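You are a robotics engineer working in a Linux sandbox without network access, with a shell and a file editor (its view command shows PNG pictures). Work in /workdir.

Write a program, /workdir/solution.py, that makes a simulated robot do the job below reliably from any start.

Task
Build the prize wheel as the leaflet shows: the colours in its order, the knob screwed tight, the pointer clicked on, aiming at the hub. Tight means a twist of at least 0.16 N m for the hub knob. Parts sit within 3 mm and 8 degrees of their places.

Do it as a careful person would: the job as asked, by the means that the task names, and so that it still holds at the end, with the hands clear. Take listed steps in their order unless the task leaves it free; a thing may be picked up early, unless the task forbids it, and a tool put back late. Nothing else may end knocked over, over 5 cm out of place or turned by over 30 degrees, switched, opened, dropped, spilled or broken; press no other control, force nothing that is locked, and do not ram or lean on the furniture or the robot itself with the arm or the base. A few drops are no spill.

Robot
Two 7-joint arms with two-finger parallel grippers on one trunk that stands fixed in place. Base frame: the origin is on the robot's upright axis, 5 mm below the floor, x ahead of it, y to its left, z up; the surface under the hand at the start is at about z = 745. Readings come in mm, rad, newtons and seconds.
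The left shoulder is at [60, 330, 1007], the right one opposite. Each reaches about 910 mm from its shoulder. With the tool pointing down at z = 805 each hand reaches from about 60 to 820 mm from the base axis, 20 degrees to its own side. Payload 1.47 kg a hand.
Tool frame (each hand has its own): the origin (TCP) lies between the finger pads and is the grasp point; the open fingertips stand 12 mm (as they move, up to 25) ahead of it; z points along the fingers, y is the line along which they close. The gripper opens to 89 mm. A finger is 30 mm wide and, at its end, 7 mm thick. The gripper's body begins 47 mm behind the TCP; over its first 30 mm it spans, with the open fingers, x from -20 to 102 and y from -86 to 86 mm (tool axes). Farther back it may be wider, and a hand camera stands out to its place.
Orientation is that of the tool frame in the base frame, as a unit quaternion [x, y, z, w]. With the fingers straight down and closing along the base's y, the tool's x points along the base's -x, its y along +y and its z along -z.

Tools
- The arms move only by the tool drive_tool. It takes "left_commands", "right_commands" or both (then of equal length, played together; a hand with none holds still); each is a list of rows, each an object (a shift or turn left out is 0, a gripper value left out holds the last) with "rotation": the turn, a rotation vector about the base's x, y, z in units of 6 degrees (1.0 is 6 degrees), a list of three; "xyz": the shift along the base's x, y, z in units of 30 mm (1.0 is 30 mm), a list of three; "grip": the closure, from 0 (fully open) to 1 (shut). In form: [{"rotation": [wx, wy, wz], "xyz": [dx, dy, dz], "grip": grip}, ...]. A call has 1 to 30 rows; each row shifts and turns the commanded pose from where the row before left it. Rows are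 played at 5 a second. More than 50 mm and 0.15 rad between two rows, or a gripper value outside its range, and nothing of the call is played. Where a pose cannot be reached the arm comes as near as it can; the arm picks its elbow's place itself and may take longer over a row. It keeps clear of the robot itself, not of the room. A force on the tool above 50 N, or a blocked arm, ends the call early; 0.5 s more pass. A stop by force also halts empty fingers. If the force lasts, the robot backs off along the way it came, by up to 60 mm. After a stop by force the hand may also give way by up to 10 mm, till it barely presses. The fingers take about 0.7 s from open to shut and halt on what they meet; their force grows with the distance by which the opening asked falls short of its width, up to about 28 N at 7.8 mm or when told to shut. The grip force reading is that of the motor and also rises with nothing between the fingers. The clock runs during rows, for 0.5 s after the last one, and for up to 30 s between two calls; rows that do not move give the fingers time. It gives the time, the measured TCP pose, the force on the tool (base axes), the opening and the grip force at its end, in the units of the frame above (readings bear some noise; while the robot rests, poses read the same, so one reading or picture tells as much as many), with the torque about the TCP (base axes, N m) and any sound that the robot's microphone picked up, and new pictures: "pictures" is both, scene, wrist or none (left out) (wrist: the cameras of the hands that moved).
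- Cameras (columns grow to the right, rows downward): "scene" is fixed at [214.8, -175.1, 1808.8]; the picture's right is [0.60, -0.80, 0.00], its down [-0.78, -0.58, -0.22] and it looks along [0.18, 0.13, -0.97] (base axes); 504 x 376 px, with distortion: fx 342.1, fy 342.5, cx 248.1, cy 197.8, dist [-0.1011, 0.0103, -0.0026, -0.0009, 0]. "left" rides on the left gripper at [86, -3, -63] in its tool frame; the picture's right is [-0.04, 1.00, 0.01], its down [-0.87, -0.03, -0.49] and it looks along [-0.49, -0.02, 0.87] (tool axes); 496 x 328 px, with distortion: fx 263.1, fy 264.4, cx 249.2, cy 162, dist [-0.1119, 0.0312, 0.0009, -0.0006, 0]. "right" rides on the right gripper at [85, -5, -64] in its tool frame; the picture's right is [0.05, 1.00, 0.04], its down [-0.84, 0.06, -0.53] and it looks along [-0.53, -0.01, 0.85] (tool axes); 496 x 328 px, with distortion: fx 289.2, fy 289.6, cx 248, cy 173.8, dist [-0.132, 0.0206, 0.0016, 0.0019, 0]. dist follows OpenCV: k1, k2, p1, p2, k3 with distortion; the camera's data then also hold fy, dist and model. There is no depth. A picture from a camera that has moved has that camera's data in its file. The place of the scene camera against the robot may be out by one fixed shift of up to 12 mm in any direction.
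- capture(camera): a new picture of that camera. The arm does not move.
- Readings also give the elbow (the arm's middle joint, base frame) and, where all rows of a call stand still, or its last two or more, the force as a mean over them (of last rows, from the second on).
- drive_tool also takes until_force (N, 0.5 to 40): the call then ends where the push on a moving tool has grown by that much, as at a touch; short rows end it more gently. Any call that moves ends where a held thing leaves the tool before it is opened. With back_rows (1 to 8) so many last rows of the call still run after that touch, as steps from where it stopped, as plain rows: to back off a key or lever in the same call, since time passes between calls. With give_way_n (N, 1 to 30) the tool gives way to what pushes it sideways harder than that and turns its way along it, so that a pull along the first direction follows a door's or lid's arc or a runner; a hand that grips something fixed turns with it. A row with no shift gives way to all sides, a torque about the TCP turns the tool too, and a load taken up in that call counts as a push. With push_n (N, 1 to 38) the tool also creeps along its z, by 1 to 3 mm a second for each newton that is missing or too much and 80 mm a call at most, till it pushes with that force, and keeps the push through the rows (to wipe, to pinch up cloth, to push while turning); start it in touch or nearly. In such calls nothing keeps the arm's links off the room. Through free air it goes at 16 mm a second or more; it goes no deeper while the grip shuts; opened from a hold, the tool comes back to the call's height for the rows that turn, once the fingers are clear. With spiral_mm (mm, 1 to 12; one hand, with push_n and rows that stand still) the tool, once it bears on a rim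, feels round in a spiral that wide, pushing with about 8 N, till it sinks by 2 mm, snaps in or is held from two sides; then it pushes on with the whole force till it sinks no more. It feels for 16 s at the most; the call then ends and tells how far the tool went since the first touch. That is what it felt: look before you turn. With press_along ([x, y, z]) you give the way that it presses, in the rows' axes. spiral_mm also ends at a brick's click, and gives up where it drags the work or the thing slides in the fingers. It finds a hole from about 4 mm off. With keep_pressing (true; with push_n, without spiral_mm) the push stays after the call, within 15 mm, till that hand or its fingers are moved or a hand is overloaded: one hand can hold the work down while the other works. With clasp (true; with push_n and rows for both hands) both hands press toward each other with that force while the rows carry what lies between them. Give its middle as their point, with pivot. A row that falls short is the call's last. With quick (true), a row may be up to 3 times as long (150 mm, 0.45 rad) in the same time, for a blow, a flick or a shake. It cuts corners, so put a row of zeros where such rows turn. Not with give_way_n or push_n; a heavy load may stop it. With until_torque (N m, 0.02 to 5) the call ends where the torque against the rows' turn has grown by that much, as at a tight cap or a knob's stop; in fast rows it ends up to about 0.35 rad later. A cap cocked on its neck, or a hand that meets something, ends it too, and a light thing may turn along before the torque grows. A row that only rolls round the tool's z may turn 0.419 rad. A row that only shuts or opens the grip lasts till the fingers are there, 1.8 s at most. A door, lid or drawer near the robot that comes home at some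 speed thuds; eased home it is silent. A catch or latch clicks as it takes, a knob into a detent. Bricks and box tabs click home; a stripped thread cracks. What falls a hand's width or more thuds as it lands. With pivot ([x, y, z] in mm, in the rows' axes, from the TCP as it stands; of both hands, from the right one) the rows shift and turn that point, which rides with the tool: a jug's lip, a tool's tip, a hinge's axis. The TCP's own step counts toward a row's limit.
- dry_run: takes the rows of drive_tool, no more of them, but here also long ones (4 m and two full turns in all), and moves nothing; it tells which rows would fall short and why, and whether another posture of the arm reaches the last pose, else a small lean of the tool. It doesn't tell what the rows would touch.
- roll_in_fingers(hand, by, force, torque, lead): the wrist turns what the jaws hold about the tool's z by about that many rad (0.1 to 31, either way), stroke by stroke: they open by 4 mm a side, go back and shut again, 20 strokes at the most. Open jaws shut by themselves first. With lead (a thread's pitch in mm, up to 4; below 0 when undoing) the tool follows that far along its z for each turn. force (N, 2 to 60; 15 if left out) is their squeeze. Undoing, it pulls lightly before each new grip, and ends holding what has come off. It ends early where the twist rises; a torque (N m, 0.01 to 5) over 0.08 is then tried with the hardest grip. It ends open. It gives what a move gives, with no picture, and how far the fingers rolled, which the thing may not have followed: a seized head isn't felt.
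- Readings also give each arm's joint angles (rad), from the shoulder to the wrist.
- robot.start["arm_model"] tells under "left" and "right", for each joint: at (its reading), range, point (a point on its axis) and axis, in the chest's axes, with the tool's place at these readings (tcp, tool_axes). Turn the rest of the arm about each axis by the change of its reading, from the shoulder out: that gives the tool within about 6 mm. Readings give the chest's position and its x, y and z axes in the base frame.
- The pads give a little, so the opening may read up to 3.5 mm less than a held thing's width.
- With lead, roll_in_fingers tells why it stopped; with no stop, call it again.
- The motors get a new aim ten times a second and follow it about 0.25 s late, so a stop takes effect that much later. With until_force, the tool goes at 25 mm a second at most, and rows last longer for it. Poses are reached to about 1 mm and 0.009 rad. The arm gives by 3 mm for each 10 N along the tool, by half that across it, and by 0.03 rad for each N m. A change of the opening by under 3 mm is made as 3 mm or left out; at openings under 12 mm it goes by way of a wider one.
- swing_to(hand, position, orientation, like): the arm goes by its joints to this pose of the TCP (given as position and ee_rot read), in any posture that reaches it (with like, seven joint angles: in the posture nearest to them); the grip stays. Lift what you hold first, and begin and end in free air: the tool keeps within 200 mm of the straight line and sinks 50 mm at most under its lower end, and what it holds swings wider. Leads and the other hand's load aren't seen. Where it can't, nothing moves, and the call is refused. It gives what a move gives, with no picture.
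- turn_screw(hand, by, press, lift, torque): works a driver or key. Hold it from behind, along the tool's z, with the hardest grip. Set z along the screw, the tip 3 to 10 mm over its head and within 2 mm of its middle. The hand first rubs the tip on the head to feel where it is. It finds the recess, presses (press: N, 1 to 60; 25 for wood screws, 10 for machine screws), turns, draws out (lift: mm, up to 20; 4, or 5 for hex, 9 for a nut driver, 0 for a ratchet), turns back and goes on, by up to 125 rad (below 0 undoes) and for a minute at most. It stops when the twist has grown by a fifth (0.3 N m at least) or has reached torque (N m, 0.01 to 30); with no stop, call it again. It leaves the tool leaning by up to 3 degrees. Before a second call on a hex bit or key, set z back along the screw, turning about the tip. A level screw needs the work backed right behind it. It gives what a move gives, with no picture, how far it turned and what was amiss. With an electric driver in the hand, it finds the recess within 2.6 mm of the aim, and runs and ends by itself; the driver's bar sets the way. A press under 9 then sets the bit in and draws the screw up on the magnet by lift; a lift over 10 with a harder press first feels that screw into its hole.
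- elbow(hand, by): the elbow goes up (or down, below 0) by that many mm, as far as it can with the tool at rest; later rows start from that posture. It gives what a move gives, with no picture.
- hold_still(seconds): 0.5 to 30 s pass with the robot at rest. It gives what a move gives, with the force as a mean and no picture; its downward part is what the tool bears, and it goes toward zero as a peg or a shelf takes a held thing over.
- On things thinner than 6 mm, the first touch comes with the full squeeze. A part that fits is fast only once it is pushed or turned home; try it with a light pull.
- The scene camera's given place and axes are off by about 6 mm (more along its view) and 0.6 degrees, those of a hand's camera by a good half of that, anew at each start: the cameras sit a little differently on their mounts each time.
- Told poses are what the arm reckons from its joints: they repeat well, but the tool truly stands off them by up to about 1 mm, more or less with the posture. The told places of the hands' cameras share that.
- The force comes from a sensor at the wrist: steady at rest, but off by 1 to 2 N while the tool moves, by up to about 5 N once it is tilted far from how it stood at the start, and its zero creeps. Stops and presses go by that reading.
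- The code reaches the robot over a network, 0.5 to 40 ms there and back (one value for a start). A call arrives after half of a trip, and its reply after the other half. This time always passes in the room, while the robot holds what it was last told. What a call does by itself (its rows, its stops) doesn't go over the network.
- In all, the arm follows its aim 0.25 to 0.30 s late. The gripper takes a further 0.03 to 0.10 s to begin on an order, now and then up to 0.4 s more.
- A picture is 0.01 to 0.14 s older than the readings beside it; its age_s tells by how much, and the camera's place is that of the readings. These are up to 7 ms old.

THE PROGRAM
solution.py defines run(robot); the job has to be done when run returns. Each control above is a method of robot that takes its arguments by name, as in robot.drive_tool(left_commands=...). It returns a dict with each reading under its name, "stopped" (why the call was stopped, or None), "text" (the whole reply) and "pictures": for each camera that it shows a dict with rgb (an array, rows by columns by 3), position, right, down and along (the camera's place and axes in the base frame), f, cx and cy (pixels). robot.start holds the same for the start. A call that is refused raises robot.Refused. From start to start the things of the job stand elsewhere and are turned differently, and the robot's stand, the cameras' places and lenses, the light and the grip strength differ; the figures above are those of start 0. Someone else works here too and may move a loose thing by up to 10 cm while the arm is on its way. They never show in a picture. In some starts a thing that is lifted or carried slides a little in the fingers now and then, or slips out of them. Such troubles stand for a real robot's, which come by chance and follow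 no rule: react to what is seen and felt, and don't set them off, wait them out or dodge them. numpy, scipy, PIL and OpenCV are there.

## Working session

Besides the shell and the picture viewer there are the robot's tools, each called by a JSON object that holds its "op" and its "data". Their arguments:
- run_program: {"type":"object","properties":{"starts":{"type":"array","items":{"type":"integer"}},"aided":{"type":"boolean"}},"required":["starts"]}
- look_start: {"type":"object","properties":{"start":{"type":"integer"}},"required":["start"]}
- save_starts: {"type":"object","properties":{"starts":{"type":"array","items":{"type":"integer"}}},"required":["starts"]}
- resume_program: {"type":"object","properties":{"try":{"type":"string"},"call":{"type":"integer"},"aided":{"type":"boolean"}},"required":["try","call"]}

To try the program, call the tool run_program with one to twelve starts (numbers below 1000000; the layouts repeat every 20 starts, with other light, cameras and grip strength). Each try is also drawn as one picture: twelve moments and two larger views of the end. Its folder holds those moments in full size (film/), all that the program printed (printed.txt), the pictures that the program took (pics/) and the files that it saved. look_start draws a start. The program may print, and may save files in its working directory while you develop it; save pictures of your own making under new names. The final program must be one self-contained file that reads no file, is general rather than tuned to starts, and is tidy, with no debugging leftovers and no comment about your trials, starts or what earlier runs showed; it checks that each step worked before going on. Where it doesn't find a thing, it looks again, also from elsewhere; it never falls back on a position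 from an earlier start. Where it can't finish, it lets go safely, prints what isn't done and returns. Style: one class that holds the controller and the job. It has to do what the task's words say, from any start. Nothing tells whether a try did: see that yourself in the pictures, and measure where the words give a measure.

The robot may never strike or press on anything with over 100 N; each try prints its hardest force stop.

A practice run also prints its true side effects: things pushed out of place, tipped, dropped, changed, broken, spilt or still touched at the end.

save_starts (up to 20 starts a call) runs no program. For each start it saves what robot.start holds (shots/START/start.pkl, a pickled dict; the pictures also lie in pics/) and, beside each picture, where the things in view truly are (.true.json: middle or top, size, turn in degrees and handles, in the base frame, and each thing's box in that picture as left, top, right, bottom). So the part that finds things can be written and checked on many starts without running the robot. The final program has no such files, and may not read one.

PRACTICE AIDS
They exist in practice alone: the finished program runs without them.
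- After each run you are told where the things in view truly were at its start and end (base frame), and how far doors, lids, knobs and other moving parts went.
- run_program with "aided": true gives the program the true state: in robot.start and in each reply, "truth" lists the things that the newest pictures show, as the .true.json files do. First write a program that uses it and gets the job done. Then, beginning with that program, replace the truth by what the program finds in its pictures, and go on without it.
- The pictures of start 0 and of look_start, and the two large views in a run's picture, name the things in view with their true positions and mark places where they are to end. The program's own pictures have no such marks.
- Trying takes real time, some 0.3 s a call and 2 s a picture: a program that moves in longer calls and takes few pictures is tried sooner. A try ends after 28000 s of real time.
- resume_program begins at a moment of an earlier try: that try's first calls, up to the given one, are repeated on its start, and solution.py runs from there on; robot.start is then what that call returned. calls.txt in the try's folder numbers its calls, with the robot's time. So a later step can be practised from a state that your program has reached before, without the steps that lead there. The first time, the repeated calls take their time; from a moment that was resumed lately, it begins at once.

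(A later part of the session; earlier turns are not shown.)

```bash
cd /workdir && cat src/40_spot.py src/50_look.py
```

```text
    # ------------------------------------------------------------------ spotting parts

    def ground_map(self, view, height):
        """A view flattened on a level plane, with its edges as complex numbers of doubled direction."""
        eye = self.eye(view)
        middle = eye[:2, 3] + eye[:2, 2] * (height - eye[2, 3]) / eye[2, 2]
        span = np.arange(-1, 1, MAP_PITCH / np.clip(1.1 * (eye[2, 3] - height), 240, 390))
        xs, ys = middle[:, None] + MAP_PITCH * (np.arange(len(span)) - len(span) / 2)
        image, valid = self.flatten(view, frame(height * UP), xs, ys)
        soft = cv2.GaussianBlur(image, (0, 0), 0.8).astype(np.uint8)
        dx, dy = (cv2.Sobel(soft, cv2.CV_32F, *order) for order in ((1, 0), (0, 1)))
        doubled = ((dx + 1j * dy) ** 2).sum(-1)
        strength = np.clip(np.sqrt(abs(doubled)) / 50, 0, 1) * (cv2.Canny(soft, 14, 22, L2gradient=True) > 0)
        strength *= cv2.erode(valid.astype(np.uint8), np.ones((3, 3), np.uint8))
        at = np.dstack([*np.meshgrid(xs, ys), np.full(valid.shape, height)]).astype(np.float32)
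        return Record(at=at, rgb=soft, valid=valid, edges=strength * doubled / (abs(doubled) + 1e-6),
                      eye=eye[:3, 3], light=np.percentile(view.rgb.max(2), 70), matches={})

    def match_outline(self, ground, kind):
        """For each cell, how well the part's outline fits there, at which turn, and the tint of its core."""
        shape, (core_y, core_radius) = self.shapes[kind], CORE[kind]
        low = shape.sharp & (abs(shape.along[:, 2]) < 0.01) & (shape.at[:, 2] < BASE_TOP)
        points = (shape.at[low, :2] @ (1, 1j) - 1j * core_y) * self.size / MAP_PITCH
        normals = shape.along[low, :2] @ (1j, -1)
        blur, half = 1.0 + 0.035 * abs(points).mean(), int(abs(points).max()) + 2
        field = cv2.GaussianBlur(np.dstack([ground.edges.real, ground.edges.imag]).astype(np.float32), (0, 0), blur)
        field *= 3.2 * blur / np.maximum(1, 3.2 * blur * norm(field, axis=2, keepdims=True))
        field = cv2.copyMakeBorder(field, half, half, half, half, cv2.BORDER_CONSTANT)
        best, best_turn = np.zeros((2, *ground.valid.shape), np.float32)
        for turn in np.arange(0, PERIOD.get(kind, 2 * np.pi), 3 * blur / half):
            cells = points * np.exp(1j * turn) + (half + 0.5) * (1 + 1j)
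            stencil = np.zeros((2 * half + 1, 2 * half + 1), np.complex64)
            np.add.at(stencil, (cells.imag.astype(int), cells.real.astype(int)),
                      (normals * np.exp(1j * turn)) ** 2 / abs(normals) / abs(normals).sum())
            score = cv2.matchTemplate(field, np.dstack([stencil.real, stencil.imag]), cv2.TM_CCORR)
            best_turn[score > best] = turn
            best = np.maximum(best, score)
        core = cv2.medianBlur(ground.rgb, 2 * round(core_radius / MAP_PITCH) + 1)
        return best * ground.valid, best_turn, tint_of(core, ground.light)

    def tint_gap(self, tint, name):
        return norm((tint - self.tints[name]) / TINTS[name][1], axis=-1)

    def core_of(self, name, pose):
        return carry(pose, self.size * np.array([0, CORE[kind_of(name)][0], CORE_HEIGHT]))

    def corners_of(self, name, pose):
        return carry(pose, self.size * self.shapes[kind_of(name)].corners)

    def spot(self, name, grounds):
        """Places where the maps show the part, the likeliest first, but for those of its lookalikes."""
        kind, found = kind_of(name), []
        for ground in grounds:
            if (kind, self.size) not in ground.matches:
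                ground.matches = {(kind, self.size): self.match_outline(ground, kind)}
            outline, turns, tints = ground.matches[kind, self.size]
            score = outline - 0.025 * self.tint_gap(tints, name) ** 2
            for cell in map(tuple, peaks(score, 0.25, 21)):
                at, tint = ground.at[cell].astype(float), tints[cell].astype(float)
                if self.leaflet is None or not self.hidden(self.leaflet.planes, at[None], ground.eye)[0]:
                    pose = frame(at, turns[cell] * UP) @ frame(-self.core_of(name, np.eye(4)))
                    found.append(Record(at=at, pose=pose, score=score[cell], tint=tint, eye=ground.eye))
        for other in {"wedge": COLOURS, "ring": ["disc"]}.get(kind, []):
            if other != name and other in self.poses:
                found = [seen for seen in found if norm((seen.at - self.core_of(other, self.poses[other]))[:2]) > 32]
        return self.distinct(found)

    @staticmethod
    def distinct(sightings):
        kept = []
        for seen in sorted(sightings, key=lambda seen: -seen.score):
            if all(norm((seen.at - other.at)[:2]) > 32 for other in kept):
                kept.append(seen)
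        return kept

    # ------------------------------------------------------------------ looking about

    def look(self, hand, point, distance, yaw=None, lean=(0, 0, 0), unlike=()):
        """A picture of a point, taken near the given yaw and lean, and from another side than some views."""
        point, options = np.array(point, float), []
        yaw = self.coordinates(hand)[6] if yaw is None else yaw
        outward, mount = unit(np.cross(point - self.shoulder[hand], UP)), self.mount(hand)
        for turn, stretch in product(all_round(24), radians(np.arange(-20, 41, 10))):
            attitude = frame(turn=lean + stretch * outward) @ spin(yaw + turn) @ FINGERS_DOWN
            ray = (attitude @ mount)[:3, :3] @ (0, -0.07, 1)
            pose = frame(point - distance * ray - (attitude @ mount)[:3, 3]) @ attitude
            if self.in_reach(hand, pose):
                sameness = sum(max(0, 0.62 - norm(ray - unit(point - view.told[:3, 3]))) for view in unlike)
                options.append((3 * abs(stretch) + abs(self.coordinates(hand, pose)[6] - yaw) + 6 * sameness
                                + self.strain(hand, pose), pose))
        for _, pose in sorted(options, key=lambda option: option[0]):
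            points = self.hand_points(pose, FULL_OPENING)
            if self.clear_of_leaflet(points) and self.gap_to_parts(points) > 14 and points[:, 2].min() > self.board + 25:
                self.travel(hand, pose, opening=None if hand in self.held else FULL_OPENING)
                return self.capture(hand)
        raise RuntimeError(f"the {hand} hand cannot get a view of {point.round()}")

    def scan(self, hand, sweep):
        """Views of the hand's side of the table; each sweep looks from other places."""
        side, swing = SIDE[hand], spin(radians((0, 35, -35)[sweep]))
        stations = [(400, 380), (600, 420), (600, 160), (400, 100)]
        return [self.look(hand, (x + 50 * sweep, side * y, self.board), 375, side * np.pi / 2 + yaw_of(swing),
                          carry(swing, (-side * radians(20), 0, 0))) for x, y in stations]

    def note_leads(self, hand, views):
        """Notes where the views show the hand's loose parts."""
        grounds = [self.ground_map(view, self.board + 7) for view in views]
        loose = [name for name in TINTS if hand_for(name) == hand and name not in self.built]
        for name in loose:
            self.poses.pop(name, None)
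        if hand == "right":
            wedges = self.distinct([seen for name in loose for seen in self.spot(name, grounds) if seen.score > 0.4])
            wedges = wedges[:len(loose)]
            gaps = np.array([self.tint_gap(seen.tint, name) for seen in wedges for name in loose])
            for wedge, colour in zip(*linear_sum_assignment(gaps.reshape(-1, len(loose)) ** 2)):
                self.poses[loose[colour]] = wedges[wedge].pose
                self.tints[loose[colour]] = (wedges[wedge].tint + TINTS[loose[colour]][0]) / 2
        for name in loose:
            sightings = self.spot(name, grounds)[:3]
            self.leads[name] = [seen.at for seen in sightings]
            if sightings:
                self.poses[name] = sightings[0].pose

    def calibrate(self, hand):
        """Finds the camera's true place on the hand, the kit's size and the stand from views all round it."""
        side, centre = SIDE[hand], carry(self.poses["stand"], (0, 15, 30))
        heading, views = bearing(centre - self.shoulder[hand]), []
        for yaw, aside, inward, distance in ((100, 0, -5, 350), (35, 0, 12, 190), (125, 20, -5, 180),
                                             (215, 0, -22, 190), (300, -20, -5, 180), (250, 0, -10, 320)):
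            lean = carry(spin(heading), radians([side * aside, inward, 0]))
            views.append(self.look(hand, centre, distance, heading + side * radians(yaw), lean))
        stand = make_body("stand", self.poses["stand"], (20, 20, 10, 1e-4, 1e-4, 0.3))
        self.fit([stand], views[::5], 14)
        for reach in (16, 6):
            self.fit([stand], views, reach, calibrate=True)
        if stand.score < 0.65:
            self.camera_error[hand] = np.eye(4)
            return False
        self.poses["stand"], self.board, self.size_slack = stand.pose, stand.pose[2, 3], 0.002
        return True

    def survey(self):
        """Finds the stand, calibrates both cameras on it, reads the leaflet and notes the loose parts."""
        for sweep in range(3):
            views, sightings = {hand: self.scan(hand, sweep) for hand in SIDE}, []
            for view, self.size in product(views["left"][2:] + views["right"][2:], (0.98, 1.1, 1.04)):
                sightings += self.spot("stand", [self.ground_map(view, self.board + 7)])
            for seen in self.distinct(sightings)[:2]:
                self.poses["stand"], self.size, self.size_slack = seen.pose, 1.04, 0.05
                if self.calibrate("right") and self.calibrate("left"):
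                    self.read_leaflet()
                    for hand in SIDE:
                        self.note_leads(hand, views[hand])
                    return
        raise RuntimeError("the stand was not found")

    def first_guesses(self, name, seen):
        """Ways in which a part may lie on the line of sight on which it was spotted."""
        upright, heights = spin(yaw_of(seen.pose)), [self.board + 9, self.board - 1]
        if norm((seen.at - self.poses["stand"][:3, 3])[:2]) < 135:
            heights += [self.board + 27, self.board + 45, seen.at[2]]
        guesses = [(height, upright) for height in heights]
        guesses += [(height + 7, frame(turn=carry(spin(turn), (0.3, 0, 0))) @ upright)
                    for height, turn in product(heights[1::2], all_round(6))]
        guesses += [(height, spin(turn) @ upright @ rest)
                    for height, turn, rest in product(heights, all_round(8), RESTS.get(name, [])[:2])]
        ray = (seen.at - seen.eye) / (seen.at - seen.eye)[2]
        return [frame(seen.at + ray * (height - seen.at[2])) @ guess @ frame(-self.core_of(name, np.eye(4)))
                for height, guess in guesses]

    def shows_bore(self, pose, view):
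        """Whether the middle of the knob's foot is darker than the rest of it."""
        rings = self.project(view, [carry(pose, lathe([(radius * self.size, 0)])) for radius in (2, 8)])
        bore, foot = np.median(sample(view.smooth, rings).sum(2), axis=1)
        return bore < 0.4 * foot

    def best_fit(self, name, poses, views, tilt, reaches=(11, 8, 4)):
        """The best of the fits that start from some poses; tilt is how far they may tip."""
        kind, slack, behind = kind_of(name), (8, 8, 6, tilt, tilt, 0.4), list(self.wheel_bodies().values())
        for reach in reaches:
            bodies = [self.fit([make_body(kind, pose, slack)], views, reach, behind) for pose in poses]
            for body in bodies:
                above_table = self.corners_of(name, body.pose)[:, 2].min() > self.board - 16
                body.score *= above_table * min(1, body.seen / (2.2 * self.shapes[kind].radius * len(views)))
                if name == "knob" and quarter_turns(body.pose) == 2:
                    body.score *= 1.3 if all(self.shows_bore(body.pose, view) for view in views) else 0.7
            bodies.sort(key=lambda body: -body.score)
            poses = [body.pose for body in bodies[:5]]
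            poses += [pose @ twin for pose in poses[:2] for twin in LOOKS_ALIKE.get(name, [])]
        return bodies[0]

    def fit_loose(self, name, seen, views):
        """The pose that suits the views best; unless it is clearly tilted, a part is taken to lie on a level top."""
        free = self.best_fit(name, self.first_guesses(name, seen), views, 0.2)
        middle = frame(self.core_of(name, free.pose), (bearing(free.pose[:3, 1]) - np.pi / 2) * UP)
        rests = [spin(turn) @ rest for turn in all_round(12) for rest in RESTS[name]] if name in RESTS else [np.eye(4)]
        level = self.best_fit(name, [middle @ rest @ frame(-self.core_of(name, np.eye(4))) for rest in rests], views, 1e-4, (7, 6, 4))
        free = self.best_fit(name, [free.pose, level.pose], views, 0.2, (5, 4))
        return level if level.score > free.score - 0.04 else free

    def note_ledge(self, name, view):
        """Notes the way across the board's edge, where a low part lies close beside it."""
        ground = self.ground_map(view, self.board)
        about = (ground.at - self.poses[name][:3, 3]) @ (1, 1j, 0)
        about, edges = about[abs(about) < 60], ground.edges[abs(about) < 60]
        length, angle = max((np.histogram((about * turn).real, np.arange(15, 43, 3), weights=(edges * turn ** 2).real)[0].max(),
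                             -np.angle(turn)) for turn in np.exp(1j * all_round(90)))
        beside = name in RESTS and self.core_of(name, self.poses[name])[2] < self.board + 3 and length * MAP_PITCH > 55
        self.ledge = spin(angle)[:3, 0] * beside

    def examine(self, hand, name, point):
        """Locates a loose part near a point from two sides, or from three if in doubt; false where it isn't there."""
        views, extra = [], 40 * (name == "disc")
        for distance, within in ((200, 140), (155, 30)):
            views.append(self.look(hand, point, distance + extra, unlike=views))
            sightings = [seen for seen in self.spot(name, [self.ground_map(views[-1], point[2])])
                         if norm(seen.at - point) < within]
            if not sightings:
                return False
            seen = max(sightings, key=lambda seen: seen.score - norm(seen.at - point) / 600)
            point = seen.at
        body = self.fit_loose(name, seen, views)
        if body.score < 0.72:
            body = self.fit_loose(name, seen, [*views, self.look(hand, point, 155 + extra, unlike=views)])
        if body.score < 0.58:
            return False
        self.poses[name], self.leads[name] = body.pose, [self.core_of(name, body.pose)]
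        self.note_ledge(name, views[-1])
        return True

    def find_leaning_disc(self, hand):
        """Locates a fallen disc that leans on the axle or on the post."""
        views, guesses = [], []
        for _ in range(2):
            views.append(self.look(hand, carry(self.poses["stand"], (0, 20, 60)), 320, unlike=views))
        for top, span, turn in product(((0, 0, 72), (0, POST_OUT, 56)), (105, 130, 160), all_round(18)):
            guesses.append(self.poses["stand"] @ frame(self.size * np.array(top), turn * UP)
                           @ frame(turn=(0, np.arcsin(top[2] / span), 0)) @ frame((self.size * (span - 89), 0, 0)))
        disc = self.best_fit("disc", guesses, views, 0.2, (14, 12, 8, 4))
        if disc.score > 0.58:
            self.poses["disc"] = disc.pose
        return disc.score > 0.58

    def find(self, name):
        hand = hand_for(name)
        if name == "disc" and name not in self.poses and self.find_leaning_disc(hand):
            return
        for sweep in range(4):
            if sweep:
                self.note_leads(hand, self.scan(hand, sweep - 1))
            on_wheel = carry(self.hub(), (0, 0, 46 if "disc" in self.built else 27))
            if any(self.examine(hand, name, point) for point in [*self.leads[name], on_wheel]):
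                return
        raise RuntimeError(f"the {name} was not found")

    # ------------------------------------------------------------------ the leaflet

    def place_leaflet(self, view):
        """Places the leaflet by the two drawings of the finished wheel, where many hues meet."""
        ground = self.ground_map(view, self.board + 30)
        a, b = tint_of(ground.rgb).transpose(2, 0, 1)[:2]
        mean_a, mean_b, aa, bb, ab = (cv2.GaussianBlur(field, (0, 0), 9) for field in (a, b, a * a, b * b, a * b))
        variety = np.maximum((aa - mean_a ** 2) * (bb - mean_b ** 2) - (ab - mean_a * mean_b) ** 2, 0) ** 0.25
        cells, best = list(map(tuple, peaks(variety * ground.valid, 0.22, 31))), -np.inf
        for left, right in product(cells, cells):
            across, middle = ground.at[left] - ground.at[right], (ground.at[left] + ground.at[right]) / 2
            yaw = bearing(across) - np.pi / 2
            score = min(variety[left], variety[right]) - abs(norm(across) - 196) / 400 - middle[0] / 4000
            if abs(norm(across) - 196) < 28 and abs(yaw) < radians(30) and score > best:
                best, pose = score, frame(middle, yaw * UP) @ frame((-28, 0, -40))
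                self.leaflet = Record(pose=pose, middle=middle, planes=[ConvexHull(carry(pose, EASEL)).equations],
                                      drawing=frame(ground.at[right], yaw * UP) @ SHEET)
        return best > -np.inf

    def read_colours(self, view, wheel, radius):
        """The colours of a wheel's six sectors, clockwise from its y axis."""
        patch = [(r * np.sin(a), r * np.cos(a), 0) for r in np.linspace(0.5, 0.85, 8) * radius
                 for a in np.linspace(-0.3, 0.3, 9)]
        pixels = self.project(view, [carry(wheel @ spin(-k * np.pi / 3), patch) for k in range(6)])
        tints = tint_of(np.median(sample(view.smooth, pixels), axis=1))[:, :2]
        known = np.array([TINTS[name][0][:2] for name in COLOURS])
        tints, known = tints - tints.mean(0), known - known.mean(0)
        order = linear_sum_assignment(tints @ known.T, maximize=True)[1]
        likeness = (tints * known[order]).sum() / (norm(tints) * norm(known) + 1e-9)
        return [COLOURS[k] for k in order] if likeness > 0.9 else []

    def read_drawing(self, view):
        """The order in the drawing of the wheel from above."""
        grid = np.arange(-60.0, 61.0)
        image, valid = self.flatten(view, self.leaflet.drawing, grid, grid)
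        ink = valid & (norm(np.log((image + 8) / (np.median(image, axis=(0, 1)) + 8)), axis=2) > 0.4)
        ink = cv2.morphologyEx(ink.astype(np.uint8), cv2.MORPH_CLOSE, np.ones((5, 5), np.uint8))
        _, radius, _, (column, row) = cv2.minMaxLoc(cv2.distanceTransform(ink, cv2.DIST_L2, 5))
        wheel = self.leaflet.drawing @ frame((grid[column], grid[row], 0))
        return self.read_colours(view, wheel, radius) if 21 < radius < 35 else []

    def read_leaflet(self):
        """Reads the order of the colours until two pictures agree."""
        for aside in (40, -120, 180):
            if not self.place_leaflet(self.look("left", (740, aside, self.board + 70), 470, 0.1, (0, -0.35, 0))):
                continue
            readings = []
            for distance in (340, 270, 300):
                view = self.look("left", self.leaflet.middle, distance, yaw_of(self.leaflet.pose))
                readings.append(self.place_leaflet(view) and self.read_drawing(view))
                if readings[-1] and readings.count(readings[-1]) > 1:
                    self.order = readings[-1]
                    return
        raise RuntimeError("the leaflet could not be read")
```

```bash
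cd /workdir && sed -n 1,290p src/60_wheel.py
```

```text
    # ------------------------------------------------------------------ the wheel

    def hub(self):
        """The stand's pose; once the disc hides its foot, the disc tells best where the axle is."""
        stand = self.poses["stand"]
        if "disc" not in self.built:
            return stand
        axle = np.r_[self.poses["disc"][:2, 3], self.board]
        return frame(axle, (bearing(carry(stand, (0, POST_OUT * self.size, 0)) - axle) - np.pi / 2) * UP)

    def seats(self, name):
        """The poses in which a part is in its place."""
        if name in COLOURS:
            return [self.poses["disc"] @ pocket(self.order.index(name), self.size)]
        if name == "pointer":
            return [frame(carry(self.poses["stand"], self.size * np.array([0, POST_OUT, POINTER_SEAT])), yaw_of(self.hub()) * UP)]
        height, count = {"ring": (BASE_TOP, 12), "disc": (BASE_TOP + RING_HEIGHT, 6), "knob": (KNOB_SEAT, 12)}[name]
        return [raised(self.hub(), self.size * height) @ spin(turn) for turn in all_round(count)]

    def note_built(self, name):
        """Counts a part as built; the wedges become a part of the disc's shape."""
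        self.built.append(name)
        wedges = [carry(pocket(index), solid) for index, colour in enumerate(self.order) if colour in self.built
                  for solid in KIT["wedge"]["solids"]]
        self.shapes["disc"] = self.make_shape(**dict(KIT["disc"], solids=KIT["disc"]["solids"] + wedges))

    def wheel_bodies(self):
        return {name: make_body(name, self.poses[name], (1.5, 1.5, 0.4, 1e-4, 1e-4, 0.03))
                for name in self.built if name not in COLOURS}

    def track_wheel(self, views, reach, *parts):
        """Fits parts together with the stand and the disc; false where the upper one does not show in its place."""
        self.poses["stand"] = self.hub()
        bodies = self.wheel_bodies()
        large = {name: bodies.pop(name) for name in ("stand", "disc") if name in bodies}
        self.fit([*parts, *large.values()], views, reach, list(bodies.values()))
        shown = {name: body.pose for name, body in large.items() if body.seen > 60 and body.score > 0.55}
        self.poses.update(shown)
        self.poses.update({name: self.seats(name)[0] for name in self.built if name not in large})
        return list(large)[-1] in shown

    def count_pockets(self, view):
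        """Turns the disc's pose by whole pockets until its wedges are where the view shows their colours."""
        disc = self.poses["disc"]
        faces = self.project(view, [carry(disc @ pocket(index, self.size), WEDGE_FACE) for index in range(6)])
        tints = tint_of(np.median(sample(view.smooth, faces), axis=1), np.percentile(view.rgb.max(2), 70))
        gaps = [sum(min(self.tint_gap(tint, colour), 6) for tint, colour in zip(np.roll(tints, -first, 0), self.order)
                    if colour in self.built) + 1.5 * (first > 0) for first in range(6)]
        self.poses["disc"] = disc @ spin(-np.argmin(gaps) * np.pi / 3)

    def find_wheel(self, hand):
        """Finds the wheel anew, in case it was pushed or spun."""
        name, views, known = "disc" if "disc" in self.built else "stand", [], self.poses
        for _ in range(3):
            middle = self.core_of(name, known[name])
            views.append(self.look(hand, middle, 320, unlike=views))
            ground = self.ground_map(views[-1], middle[2])
            outline, turns, _ = self.match_outline(ground, name)
            cell = np.unravel_index(np.argmax(outline * (norm(ground.at - middle, axis=2) < 140)), outline.shape)
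            self.poses = known | {part: frame(ground.at[cell] - middle) @ known[part] for part in self.built}
            self.poses[name] = self.poses[name] @ spin(wrap(turns[cell] - yaw_of(known[name]), np.pi / 3))
            if name == "disc" and hand not in self.held:
                self.count_pockets(views[-1])
            if self.track_wheel(views, 10) and self.track_wheel(views, 5):
                return
            self.poses = known

    def inspect(self, name):
        """Looks at a part's place from two sides and measures the part there; false where it doesn't show."""
        views, parts = [], []
        point = (self.seats(name)[0][:3, 3] + carry(self.poses["stand"], (0, 30, 50))) / 2
        for _ in range(2):
            views.append(self.look(hand_for(name), point, 190, unlike=views))
        for turn, reach in product((-0.4, 0.4, 0) if name == "pointer" else (0,), (8, 4)):
            parts.append(make_body(kind_of(name), self.seats(name)[0] @ spin(turn), (3, 3, 3, 0.04, 0.04, 0.1)))
            self.track_wheel(views, reach, parts[-1])
        part = max(parts, key=lambda part: part.score)
        self.poses[name], self.leads[name] = part.pose, [self.core_of(name, part.pose)]
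        return part.score > 0.55

    def turn_off_seat(self, name):
        return yaw_of(inv(self.seats(name)[0]) @ self.poses[name])

    def is_seated(self, name):
        if not self.inspect(name):
            return False
        pose, seat = self.poses[name], self.seats(name)[0]
        shift = norm(self.core_of(name, pose) - self.core_of(name, seat))
        rise = abs(self.corners_of(name, pose) - self.corners_of(name, seat))[:, 2].max()
        return max(shift, rise) < SEAT_TOLERANCE and (name in PERIOD or abs(self.turn_off_seat(name)) < TURN_TOLERANCE)

    # ------------------------------------------------------------------ taking and putting

    def grips(self, name):
        """Ways to grip a part: the tool's pose and the point between the pads, both in the part's frame."""
        width, floor, top = self.size * np.array(HOLD[kind_of(name)])
        turns, foot = (90, 270) if name == "pointer" else range(0, 360, 15), np.eye(4)
        if name == "pointer" and quarter_turns(self.poses[name]):
            up = self.poses[name][2, :3]
            roll = np.arctan2(up[1], abs(up[0]))
            foot = (frame((0, 0, 8.3 * self.size), (0, np.sign(up[0]) * np.pi / 2, 0)) @ frame(turn=(-roll, 0, 0))
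                    @ frame((0, -10.5, -8.6 * self.size)))
            floor = 1.3
        grips, height = [], min(top - 2, floor + 8)
        for turn, lean, cant in product(radians(turns), radians(np.arange(-40, 41, 8)), (0, -0.22, 0.22)):
            sine, cosine = abs(np.sin(lean)), np.cos(lean)
            depth = (height - floor - max(9 * sine, 15 * sine - 6 * cosine)) / cosine - abs(cant) * (width / 2 + 7)
            hold = foot @ frame(height * UP, turn * UP) @ frame(turn=(0, lean, 0)) @ frame(turn=(cant, 0, 0))
            if depth > 1 or not cant:
                grips.append(make_grip(hold, depth, width, abs(lean) + 8 * abs(cant), top - floor - 5))
        return grips

    def crowding(self, name, pose, opening):
        """How near the hand comes to other parts and the leaflet; infinite where it would meet that or the table."""
        points = self.hand_points(pose, opening)
        gap = self.gap_to(self.leaflet.planes, points)
        if gap < -5 or carry(pose, HAND_BODY)[:, 2].min() < self.board + 10:
            return np.inf
        return max(0, 2 - self.gap_to_parts(points, but=name)) + (gap < LEAFLET_GAP) * (CRAMPED + LEAFLET_GAP - gap)

    def choose_grip(self, hand, name, grips, targets, limit=np.inf):
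        """The best grip that suits both where the part lies and one of the targets, with that target's index."""
        options, yaw, best = [], self.coordinates(hand)[6], None
        for grip in grips:
            pose = self.poses[name] @ grip.pose
            if self.in_reach(hand, pose):
                again = (np.reshape(self.blocked, (-1, 3)) @ pose[:3, 1]) ** 2
                cost = (3 * grip.lean + self.strain(hand, pose) + 0.1 * abs(self.coordinates(hand, pose)[6] - yaw)
                        + 4 * abs(pose[2, 1]) + 6 * abs(self.ledge @ pose[:3, 1]) + sum(again + 3 * again ** 30))
                options += [(cost + self.strain(hand, goal) + 0.05 * norm(goal[:3, 0] - pose[:3, 0]), grip, index)
                            for index, goal in enumerate(targets @ grip.pose) if self.in_reach(hand, goal)]
        for cost, grip, index in sorted(options, key=lambda option: option[0]):
            if cost >= limit:
                break
            cost += sum(self.crowding(name, pose @ grip.pose, grip.width + 14) for pose in (self.poses[name], targets[index]))
            if cost < limit:
                limit, best = cost, (grip, index)
        return best

    def close_on(self, hand, name, pose, grip):
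        """Shuts the fingers on a part, which then lies centred and square between them."""
        self.set_opening(hand, 0)
        if abs(self.opening(hand) - grip.width + 0.8) > 3:
            raise RuntimeError(f"the fingers shut to {self.opening(hand)} mm, which is not the {name}")
        inside = inv(self.tool(hand)) @ pose
        middle, axis = carry(inside, grip.middle), inside[:3, 2]
        square = (0, np.sign(axis[1]), 0) if abs(axis[1]) > 0.7 else unit(axis * (1, 0, 1))
        inside = frame(middle * (1, 0, 1), np.cross(axis, square)) @ frame(-middle) @ inside
        self.held[hand] = Record(name=name, pose=inside, width=self.opening(hand))
        self.poses.pop(name, None)

    def grasp(self, hand, name, grip):
        """Brings the fingers down round a part, narrower if they meet something, and shuts them; gives the way up."""
        goal = self.poses[name] @ grip.pose
        up = unit(UP - goal[2, 1] * goal[:3, 1])
        self.travel(hand, frame((grip.spare + 16) * up) @ goal, opening=grip.width + 14)
        self.settle(hand, frame((grip.spare + 14) * up) @ goal)
        self.move(hand, goal, step=5, until_force=4)
        if (self.tool(hand) - goal)[2, 3] > 3:
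            self.blocked.append(goal[:3, 1])
            self.set_opening(hand, grip.width + 6)
            self.move(hand, goal, step=5, until_force=4)
        if (self.tool(hand) - goal)[2, 3] > grip.spare:
            raise RuntimeError(f"the fingers met something beside the {name}")
        if self.now["stopped"]:
            self.move(hand, raised(self.aim[hand], 0.8))
        self.close_on(hand, name, self.poses[name], grip)
        return up

    def take(self, hand, name, grip):
        pose = self.poses[name]
        up = self.grasp(hand, name, grip)
        if not self.move(hand, frame(12 * up) @ self.aim[hand], step=5, until_force=8):
            self.release(hand)
            raise RuntimeError(f"the {name} did not come up")
        if tilt_of(pose) < 0.05 and pose[2, 3] < self.board + 4:
            self.vacated[kind_of(name)].append(np.r_[self.core_of(name, pose)[:2], pose[2, 3]])
        self.clicked, self.blocked, self.ledge = False, [], np.zeros(3)

    def grip_in_place(self, hand, name, grips=None):
        choice = self.choose_grip(hand, name, grips or self.grips(name), [self.poses[name]])
        if not choice:
            raise RuntimeError(f"the {name} lies out of reach")
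        return choice[0]

    def turn_in_place(self, name, pivot, angle):
        """Takes hold of a part on the wheel and turns it about an upright axis."""
        hand, pose = hand_for(name), self.poses[name]
        self.grasp(hand, name, self.grip_in_place(hand, name))
        self.poses[name] = pose
        self.move(hand, *arc(self.aim[hand], pivot, angle), until_force=6)
        self.release(hand)

    def carry_to(self, hand, pose):
        """Brings the held part to a pose."""
        held = self.held[hand]
        corners, goal = self.corners_of(held.name, held.pose), pose @ inv(held.pose)
        self.travel(hand, goal, hang=max(28, *(-(corners @ tool[2, :3]).min() for tool in (self.aim[hand], goal))))

    def release(self, hand):
        """Lets go, and draws the hand up."""
        self.held.pop(hand, None)
        if self.opening(hand) > 3:
            self.set_opening(hand, self.opening(hand) + 12)
        self.move(hand, raised(self.tool(hand), 30), step=15)

    def spare_places(self, hand, name, attitude):
        """Free poses for a part that a hand and its own hand reach: beside the stand, or where its like lay."""
        beside, kind = frame(self.poses["stand"][:3, 3]) @ spin(yaw_of(self.leaflet.pose)), kind_of(name)
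        spots = carry(beside, [(x, side * y, 0) for x in (10, -30, 50) for y in range(135, 280, 20) for side in (1, -1)])
        rest = frame(-np.r_[self.core_of(name, attitude)[:2], self.corners_of(name, attitude)[:, 2].min()]) @ attitude
        outline = self.size * self.shapes[kind].at[::3]

        def cost(place):
            above = frame(place[:3, 3]) @ FINGERS_DOWN
            short = sum(max(0, 40 - self.wrist_room(arm, above)[0]) for arm in (hand, hand_for(name)))
            return short / 5 + max(0, 14 - self.gap_to_parts(carry(place, outline), but=name))

        places = [frame(spot, turn * UP) @ rest for spot in [*spots, *self.vacated[kind]] for turn in all_round(8)]
        return sorted(places, key=cost)[:32]

    def set_down(self, hand, pose):
        held = self.held[hand]
        self.carry_to(hand, raised(pose, 14))
        self.settle(hand, raised(pose, 14) @ inv(held.pose), within=3)
        self.move(hand, raised(pose, -13) @ inv(held.pose), step=3, until_force=4)
        self.poses[held.name] = self.tool(hand) @ held.pose
        self.leads[held.name] = [self.core_of(held.name, self.poses[held.name])]
        self.release(hand)

    def pick_for(self, name, targets, suits=lambda grip: True):
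        """Picks a part up so that it can go to one of the targets, by way of a spare place if need be."""
        hand = hand_for(name)
        for _ in range(3):
            grips = list(filter(suits, self.grips(name)))
            choice = self.choose_grip(hand, name, grips, targets, CRAMPED)
            if choice:
                self.take(hand, name, choice[0])
                return choice[1]
            grips = [grip for grip in grips if any(self.in_reach(hand, target @ grip.pose) for target in targets)]
            places = [place for place in self.spare_places(hand, name, nearest_rest(name, self.poses[name]))
                      if any(self.strain(hand, place @ grip.pose) < 0.2 for grip in grips)]
            choice = places and self.choose_grip(hand, name, self.grips(name), places[:24])
            if not choice:
                break
            self.take(hand, name, choice[0])
            self.set_down(hand, places[choice[1]])
            self.find(name)
        raise RuntimeError(f"the {name} lies out of reach")

    def put_aside(self, hand):
        """Lays the held part on a spare place, on the face that is turned away from the hand."""
        held = self.held[hand]

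        def cost(place):
            tool = place @ inv(held.pose)
            return self.strain(hand, tool) + self.crowding(held.name, tool, held.width + 14)

        rest = nearest_rest(held.name, FINGERS_DOWN @ held.pose)
        self.set_down(hand, min(self.spare_places(hand, held.name, rest), key=cost))

    def tip_over(self, hand, name):
        """Turns a part that lies on the wrong face by most of a quarter turn; it settles by the rest."""
        pose, width, middle = self.poses[name], HOLD[name][0], (0, 0, np.mean(HOLD[name][1:]))
        heading = bearing(-pose[:3, 2])
        if name == "pointer":
            heading, width, middle = bearing(pose[:3, 0]), POINTER_LENGTH, POINTER_MIDDLE
        level = inv(pose) @ frame(carry(pose, self.size * np.array(middle)), heading * UP)
        grips = [make_grip(level @ frame(turn=(0, -lean, 0)) @ spin(turn), 3, width * self.size)
                 for lean in radians(np.arange(15, 56, 5)) for turn in (0, np.pi)]
        places = self.spare_places(hand, name, frame(turn=(0, radians(72), 0)) @ inv(level))
        choice = self.choose_grip(hand, name, grips, places)
        if choice:
            self.take(hand, name, choice[0])
            self.set_down(hand, places[choice[1]])
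            return
        grips += [make_grip(level @ frame(turn=(0, lean, 0)) @ spin(turn), 3, width * self.size)
                  for lean in radians(np.arange(-10, 41, 10)) for turn in (0, np.pi)]
        self.take(hand, name, self.grip_in_place(hand, name, grips))
        self.put_aside(hand)

    def stand_pointer_up(self):
        """The left hand lifts the lying pointer by its ends; the right takes it from its top and stands it down."""
        sides = (1, -1)
        meetings = [frame((430, 0, self.board + 200), (np.pi / 4, 0, 0)) @ spin(side * np.pi / 2) for side in sides]
        index = self.pick_for("pointer", meetings, lambda grip: -0.2 < grip.pose[1, 2] < 0.15)
        side = sides[index]
        self.carry_to("left", meetings[index])
        self.fit_held("left", self.capture("left"), 8)
        hold = frame(self.size * np.add(POINTER_MIDDLE, (-2 * side, 0, 0)), (side < 0) * np.pi * UP)
```

```bash
cd /workdir && sed -n 291,700p src/60_wheel.py; cat src/99_run.py; cat dev/log.py dev/drop.py dev/sm.sh
```

```text
        pose, grip = self.tool("left") @ self.held["left"].pose, make_grip(hold, 5.5, POINTER_LENGTH * self.size)
        goal = pose @ grip.pose
        self.reach("right", goal @ frame((0, 0, -110)), goal @ frame((0, 0, -32)), opening=grip.width + 14)
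        self.reach("right", goal, step=5, until_force=5)
        self.close_on("right", "pointer", pose, grip)
        self.set_opening("left", self.held.pop("left").width + 10)
        self.reach("left", self.aim["left"] @ frame((0, 0, -90)), step=20)
        self.put_aside("right")

    # ------------------------------------------------------------------ fitting parts

    def fit_held(self, hand, view, reach):
        """Measures how the part lies in the fingers, where it may have slid; true where the wheel shows too."""
        held, kind = self.held[hand], kind_of(self.held[hand].name)
        firm, sag = (1.5, 0.3, 0.3, 0.005, 0.01, 0.05), 0.14 if kind == "wedge" else 0.01
        behind = list(self.wheel_bodies().values())
        stayed = self.fit([make_body(kind, held.pose, firm, held=True)], [view], 8, behind)
        guesses = [frame((20 + slide) * UP, (0, tilt, 0)) @ frame(-20 * UP) @ held.pose
                   for slide in (2, 5, 8) for tilt in (0, -sag, sag)]
        slid = max((self.fit([make_body(kind, pose, (0.2, 0.3, 4, 0.005, sag, 0.1), held=True)], [view], 9, behind)
                    for pose in guesses), key=lambda body: body.score)
        moved = norm((stayed.pose - held.pose)[:3, 3]) > 2 and (slid.pose - held.pose)[2, 3] > 0
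        part = make_body(kind, slid.pose if slid.score > stayed.score + (-0.05 if moved else 0.1) else held.pose, firm, held=True)
        shown = self.track_wheel([view], reach, part)
        if part.score < 0.45:
            raise RuntimeError(f"the {held.name} no longer lies in the fingers as it did")
        held.pose = part.pose
        return shown

    def line_up(self, hand, name, index):
        """Holds the part just over its place; gives the tool's pose with the part in that place."""
        hover = ENTRY[kind_of(name)] * self.size + 6
        self.carry_to(hand, raised(self.seats(name)[index], max(hover + 18, 50)))
        for reach in (8, 4):
            if not self.fit_held(hand, self.capture(hand), reach) and name != "disc":
                raise RuntimeError("the wheel is not where it was")
            goal = self.seats(name)[index] @ inv(self.held[hand].pose)
            self.settle(hand, raised(goal, hover))
        return goal

    def lower(self, hand, goal, force, beyond=1.5):
        """Lowers the tool to the goal or until it bears on something; gives the height that is left."""
        left = self.aim[hand][2, 3] - goal[2, 3]
        self.move(hand, raised(self.aim[hand], -left - beyond), step=4, until_force=force)
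        return self.tool(hand)[2, 3] - goal[2, 3]

    def slip_on(self, hand, goal, short):
        """Lowers a part over the axle or the pin until it is at most so far short, feeling for the hole."""
        for _ in range(3):
            if self.lower(hand, goal, 5) < short:
                return
            self.play(hand, [{"xyz": [0, 0, 0]}] * 3, push_n=6, spiral_mm=3, press_along=(-UP).tolist())
            self.aim[hand] = self.tool(hand)
        raise RuntimeError(f"the {self.held[hand].name} did not go on")

    def sink_in(self, hand, goal):
        """Lowers a wedge into its pocket; where it catches on the rim or a rib, tries a little to each side."""
        held = self.held[hand]
        for x, y in ((0, 0), (0, -1.2), (0, 1.2), (1, 0), (-1, 0)):
            shifted = goal @ frame(held.pose[:3, :2] @ (x, y))
            if x or y:
                self.move(hand, raised(self.aim[hand], 7))
                self.settle(hand, raised(shifted, (self.aim[hand] - goal)[2, 3]))
            if self.lower(hand, shifted, 4, beyond=0) < 2.4:
                return
        raise RuntimeError(f"the {held.name} did not sink into its pocket")

    def press(self, hand, force):
        """Bears down step by step up to a force or a click, and yields to forces from the side."""
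        for _ in range(25):
            push = np.subtract(self.now[hand + "_force"], self.unloaded)
            if self.clicked or push[2] > force or norm(push) > PRESS_LIMIT:
                return
            self.shift(hand, np.r_[np.clip(push[:2] / 8, -1, 1), -np.clip((force - push[2]) / 5, 1, 3)])

    def screw_knob(self, hand):
        """Starts the thread with half a turn in one grip, then rolls the knob tight."""
        self.press(hand, 3)
        knob, room = self.aim[hand] @ self.held.pop(hand).pose, self.now[hand + "_joint angles"][6] + JOINT_END
        self.move(hand, *arc(self.aim[hand], knob, -np.clip(room, 0.1, np.pi)), push_n=3, until_torque=0.3)
        for _ in range(6):
            self.now = self.robot.roll_in_fingers(hand=hand, by=25, force=25, torque=KNOB_TORQUE, lead=THREAD_PITCH)
            self.aim[hand] = self.tool(hand)
            if self.now["stopped"]:
                break
        if "torque" not in (self.now["stopped"] or ""):
            raise RuntimeError(f"the knob did not come tight ({self.now['stopped']})")

    def aim_pointer(self):
        """Turns the pointer on its pin until it aims at the hub."""
        for _ in range(4):
            if not (self.inspect("pointer") and self.is_on_spindle("pointer")):
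                raise RuntimeError("the pointer is not on its pin")
            if abs(self.turn_off_seat("pointer")) < TURN_TOLERANCE / 2:
                return
            self.turn_in_place("pointer", self.poses["pointer"], -self.turn_off_seat("pointer"))
        raise RuntimeError("the pointer does not aim at the hub")

    def click_pointer(self, hand):
        """Presses the pointer home with the shut fingertips."""
        pose = self.poses["pointer"]
        attitude = steps_of(pose @ self.grip_in_place(hand, "pointer").pose)[3:]
        above = frame(carry(pose, (HOLD["pointer"][2] * self.size + 7) * UP), attitude) @ frame(-fingertip(0) * UP)
        self.travel(hand, above, opening=0)
        self.settle(hand, above)
        self.press(hand, PRESS_LIMIT)
        self.release(hand)
        if not self.clicked:
            raise RuntimeError("the pointer did not click")

    def is_on_spindle(self, name):
        """Whether the knob or the pointer is already on its way down the axle or the pin."""
        *aside, height = (self.poses[name] - self.seats(name)[0])[:3, 3]
        return name in ("knob", "pointer") and norm(aside) < 3 and abs(height) < {"knob": 10, "pointer": 7}[name]

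    def bring_to_seat(self, hand, name):
        """Carries a part to its place and lowers it."""
        index = self.pick_for(name, self.seats(name), lambda grip: name != "knob" or not grip.lean)
        if name == "knob":
            goals = self.seats(name) @ inv(self.held[hand].pose)
            index = np.argmax([self.coordinates(hand, goal)[6] - 5 * self.strain(hand, goal) for goal in goals])
        goal = self.line_up(hand, name, index)
        if name in COLOURS:
            self.sink_in(hand, goal)
        else:
            self.slip_on(hand, goal, {"knob": ENTRY["knob"] * self.size - 1.2, "pointer": 7}.get(name, 4))

    def align_disc(self):
        """Turns the disc by a peg until the first colour lies at the pointer's post."""
        for _ in range(5):
            turn = -np.clip(self.turn_off_seat("disc"), -1, 1)
            if abs(turn) < 0.75 * TURN_TOLERANCE:
                return
            nearest = min(self.order, key=lambda colour: norm(self.poses[colour][:3, 3] - self.shoulder["right"]))
            self.turn_in_place(nearest, self.hub(), turn)
            self.poses["disc"] = self.poses["disc"] @ spin(turn)
            self.find_wheel("right")

    def find_upright(self, hand, name):
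        """Finds a part and, if it lies on another face, stands it up."""
        for _ in range(5):
            self.find(name)
            if name not in RESTS or not quarter_turns(self.poses[name]):
                return
            if name == "pointer" and quarter_turns(self.poses[name]) == 1:
                self.stand_pointer_up()
            else:
                self.tip_over(hand, name)
        raise RuntimeError(f"the {name} does not stand upright")

    def put_in_place(self, name):
        hand = hand_for(name)
        if name == "pointer":
            self.align_disc()
        self.find_upright(hand, name)
        if not self.is_on_spindle(name):
            self.bring_to_seat(hand, name)
        elif name == "knob":
            self.grasp(hand, name, self.grip_in_place(hand, name, [grip for grip in self.grips(name) if not grip.lean]))
        if name == "knob":
            self.screw_knob(hand)
        self.release(hand)
        if name == "pointer" and not self.clicked:
            self.aim_pointer()
            self.click_pointer(hand)

    def free_hands(self):
        """After a setback: draws the hands back and puts aside what is still held."""
        for hand in ("right", "left"):
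            self.aim[hand], held = self.tool(hand), self.held.get(hand)
            if not held or self.opening(hand) < held.width - 4:
                self.set_opening(hand, self.opening(hand) + 12)
                if self.held.pop(hand, None):
                    self.leads[held.name].insert(0, np.r_[self.aim[hand][:2, 3], self.board + 10])
            way = UP if self.aim[hand][2, 3] < self.board + 150 else -self.aim[hand][:3, 2]
            self.move(hand, frame(70 * way) @ self.aim[hand], step=5, until_force=15)
        for hand in list(self.held):
            self.find_wheel(hand)
            self.put_aside(hand)

    def install(self, name):
        for attempt in range(ATTEMPTS):
            try:
                if attempt:
                    self.free_hands()
                    self.find_wheel(hand_for(name))
                self.put_in_place(name)
                if not self.is_seated(name):
                    self.find_wheel(hand_for(name))
                    if not self.is_seated(name):
                        raise RuntimeError(f"the {name} is not in its place yet")
                self.note_built(name)
                return
            except RuntimeError as setback:
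                print(setback)
        self.free_hands()
        raise RuntimeError(f"the {name} could not be fitted")

    def check_colours(self):
        """Reads the colours off the finished wheel."""
        face, views = raised(self.poses["disc"], (POCKET_FLOOR + WEDGE_FACE[0, 2]) * self.size), []
        for _ in range(3):
            views.append(self.look("left", face[:3, 3], 300, unlike=views))
            if self.read_colours(views[-1], face, PEG_OUT * self.size) == self.order:
                return
        raise RuntimeError("the colours on the wheel do not read as in the leaflet")

    def run(self):
        try:
            for hand in SIDE:
                self.capture(hand)
                self.unwind(hand)
            self.survey()
            for name in ["ring", "disc", "knob", *self.order, "pointer"]:
                self.install(name)
            self.check_colours()
            print("the wheel is built:", ", ".join(self.order))
        except (RuntimeError, self.robot.Refused) as trouble:
            print(f"{trouble}; not fitted:", ", ".join(name for name in TINTS if name not in self.built) or "nothing")
        for hand in SIDE:
            if hand in self.held:
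                self.move(hand, raised(self.aim[hand], self.board - self.aim[hand][2, 3]), step=8, until_force=4)
                self.release(hand)
            self.park(hand)

def run(robot):
    PrizeWheelJob(robot).run()

import pickle, time, traceback
np.set_printoptions(precision=1,suppress=True,linewidth=200)
NAMES={'stand':'wheel stand','disc':'wheel disc','ring':'bearing ring','knob':'hub knob','pointer':'wheel pointer'}
NAMES.update({c:c+' prize wedge' for c in ('red','orange','yellow','green','blue','purple')})
def true_size(T): return (T['wheel disc']['size'][0]/176+T['wheel stand']['size'][1]/191.5)/2
def true_centre(name):
    return {'stand':(0,26.1,36),'disc':(0,0,15.4),'ring':(0,0,5.9),'knob':(0,0,10.7),'pointer':(0,-10.2,8.6)}.get(name,(0,-21,13.1))
def true_pose(T,name):
    t=T[NAMES[name]]
    return frame(t['centre'],(0,0,radians(t['yaw'])))@frame(-np.array(true_centre(name))*true_size(T))
def true_leaflet(T):
    L=T['wheel leaflet']; return frame(L['centre'][:2]+[L['foot_top_z'][0]],(0,0,radians(L['yaw']+90)))@frame((-95*L['size'][0]/396,0,0))
def true_error(T,name,pose):
    t=T[NAMES[name]]; per={'disc':60,'ring':1e-6,'knob':1e-6}.get(name,360)
    return np.r_[carry(pose,np.array(true_centre(name))*true_size(T))-t['centre'],wrap(np.degrees(bearing(pose[:3,0]))-t['yaw'],per),np.degrees(tilt_of(pose))-t['tilt']]
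def print(*a,**k):
    import builtins; builtins.print(*a,**k)
    if 'file' not in k: JOB[0].log('SETBACK' if 'is built' not in str(a[0]) else 'DONE',*a)
JOB=[None]
class Spy:
    def __init__(s,r,j): s.r=r; s.j=j; s.start=r.start; s.Refused=r.Refused
    def __getattr__(s,n):
        def call(**k):
            j=s.j; j.calls+=1; r=getattr(s.r,n)(**k)
            for x in r.get('truth') or []: j.T[x['name']]=x
            if n!='capture':
                h=k.get('hand') or ('left' if 'left_commands' in k else 'right')
                ex=[l[:150] for l in r['text'].split('\n') if not l.startswith(('left_','right_','chest','t:','truth','pictures','left joints','right joints','stops so far'))]
                o={a:b for a,b in k.items() if 'commands' not in a}
                if ex or o: j.log('   ',n,h,o,r[h+'_position'],'F',r[h+'_force'],'M',r[h+'_torque'][2],'w',r[h+'_grip_width'],[e.replace("the force on the tool changed by as much as was asked; the commanded pose now lies on the row's line, as far along as","FORCE") for e in ex])
            return r
        return call
class Dev(PrizeWheelJob):
    def __init__(s,robot):
        s.T={x['name']:x for x in robot.start.get('truth') or []}; s.calls=0; s.f=open('log.txt','w'); s.views=[]; s.fits=[]; s.states={}; JOB[0]=s
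        super().__init__(Spy(robot,s))
    def log(s,*a): print('[%d %.0f]'%(s.calls,s.now['t']),*a,file=s.f,flush=True)
    def err(s,n,pose):
        try: return true_error(s.T,n,pose)
        except KeyError: return pose[:3,3]
    def capture(s,h):
        v=super().capture(h); v.truth={n:s.T[n] for n in s.T if n in NAMES.values()}; v.id=len(s.views); v.call=s.calls; c=Record(**v.__dict__); del c.smooth,c.free; c.rgb=cv2.imencode('.jpg',v.rgb,[cv2.IMWRITE_JPEG_QUALITY,98,cv2.IMWRITE_JPEG_SAMPLING_FACTOR,cv2.IMWRITE_JPEG_SAMPLING_FACTOR_444])[1]; s.views.append(c); return v
    def fit(s,bodies,views,reach=8.0,behind=(),calibrate=False):
        r=super().fit(bodies,views,reach,behind,calibrate); s.last=Record(bodies=bodies,views=[v.id for v in views],behind=behind,reach=reach); return r
    def keep(s,tag,n):
        s.last.tag=tag; s.last.name=n; s.fits.append(s.last); return 'f%d'%(len(s.fits)-1)
    def calibrate(s,h):
        r=super().calibrate(h); s.log('calib',h,r,s.keep('calib','stand'),'%.2f size %.3f'%(s.last.bodies[0].score,s.size),s.err('stand',s.poses['stand']),steps_of(s.camera_error[h])[:3]); return r
    def fit_loose(s,n,seen,views):
        b=super().fit_loose(n,seen,views); s.last.bodies=[b]; s.log('loose',n,s.keep('loose',n),'%.2f'%b.score,'tilt %.0f'%np.degrees(tilt_of(b.pose)),s.err(n,b.pose)); return b
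    def track_wheel(s,views,reach,*parts):
        r=super().track_wheel(views,reach,*parts); part=s.last.bodies[0]; d=steps_between(part.guess,part.pose); d[3:]*=57.3
        s.log('held' if part.held else 'seat',s.cur,s.keep('held' if part.held else 'seat',s.cur),'d',d,*['| %s %.2f n%d %s'%(b.kind,b.score,b.seen,s.err(s.cur if b is part and parts else b.kind,place_of(b,views[-1]))) for b in s.last.bodies]); return r
    def take(s,h,n,g):
        s.log('take',n,'lean %.0f'%np.degrees(g.lean),'yaw %.0f'%np.degrees(s.coordinates(h,s.poses[n]@g.pose)[6]),'w %.1f'%g.width); super().take(h,n,g)
    def screw_knob(s,h):
        g=lambda:[s.T.get(NAMES[n],{}).get('yaw') for n in ('stand','disc')]
        a=g(); super().screw_knob(h); s.robot.capture(camera='scene'); s.robot.capture(camera=h); s.log('SCREWED yaw',a,g())
    def shift(s,h,d): super().shift(h,d); s.log('press',s.now[h+'_position'],s.now[h+'_force'])
    def lower(s,*a,**k): r=super().lower(*a,**k); s.log('lowered',s.cur,'%.1f'%r); return r
    def find_wheel(s,h): s.log('FIND WHEEL',h); super().find_wheel(h)
    def unwind(s,h):
        q=s.now[h+'_joint angles']; super().unwind(h); s.log('UNWIND' if s.calls>8 else 'unwind',h,q,s.now[h+'_joint angles'])
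    def scan(s,h,k): s.log('scan',h,k); return super().scan(h,k)
    def set_down(s,h,p): s.log('SET DOWN',h,p[:3,3]); return super().set_down(h,p)
    def free_hands(s): return super().free_hands()
    def state(s): return pickle.dumps({k:v for k,v in s.__dict__.items() if k not in ('robot','f','views','fits','states','shapes','now','last')})
    def install(s,n):
        s.cur=n; s.log('== install',n); s.states[n]=s.state(); super().install(n)
    def dump(s):
        import resource; s.log('rss',resource.getrusage(0).ru_maxrss//1024,'cpu %.0f'%time.process_time())
        pickle.dump((s.views,s.fits,s.states,s.state()),open('dump.pkl','wb'))
def run(robot):
    j=Dev(robot)
    try: j.run()
    finally: j.dump()

class Drop(Dev):
    """lets parts fall once on their way, to exercise the recovery"""
    WHO=('ring','disc','knob','pointer'); dropped=None
    def line_up(s,h,n,i):
        if s.dropped is None: s.dropped=set(); s.rng=np.random.default_rng(int(abs(s.poses['stand'][0,3])*1000))
        if n in s.WHO and n not in s.dropped:
            s.dropped.add(n); held=s.held[h]
            goal=raised(s.seats(n)[i],max(ENTRY[kind_of(n)]+24,50))@inv(held.pose)
            P=[p for p in s.path(h,s.route(h,goal,30),20)]
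            k=max(2,int(len(P)*s.rng.uniform(0.3,1.0))); s.move(h,*P[2:k:2],P[k-1])
            w=s.opening(h); d=(P[min(k+2,len(P)-1)]-P[k-1])[:3,3]/30/3
            s.play(h,[{'grip':float(1-(w+6)/89),'xyz':d.tolist()},{'xyz':d.tolist()},{'xyz':d.tolist()}]); s.set_opening(h,0); s.log('SET DOWN DROP',n,k,len(P),s.now[h+'_position'])
            raise RuntimeError('dropped '+n)
        return super().line_up(h,n,i)
    def install(s,n):
        if n not in COLOURS: super().install(n)
    def align_disc(s): pass
    def check_colours(s): pass
def run(robot):
    j=Drop(robot)
    try: j.run()
    finally: j.dump()
#!/bin/bash
# summary of the logs of one run number
for d in /workdir/runs/$1_*; do echo "## $(basename $d): $(grep -h rss $d/log.txt) low:$(grep -h lowered $d/log.txt | awk '{printf " %s%s",substr($4,1,2),$5}') snap: $(grep -B1 'heard: snap' $d/log.txt | grep press | sed 's/.*\] \[//') $(grep -h SCREWED $d/log.txt | sed 's/.*yaw//')"
grep -E "SETBACK|UNWIND|SET DOWN|FIND|spiral|heard: [^s]|left the|leant|\] scan [a-z]* [12]" $d/log.txt | cut -c1-${2:-170}; done
```

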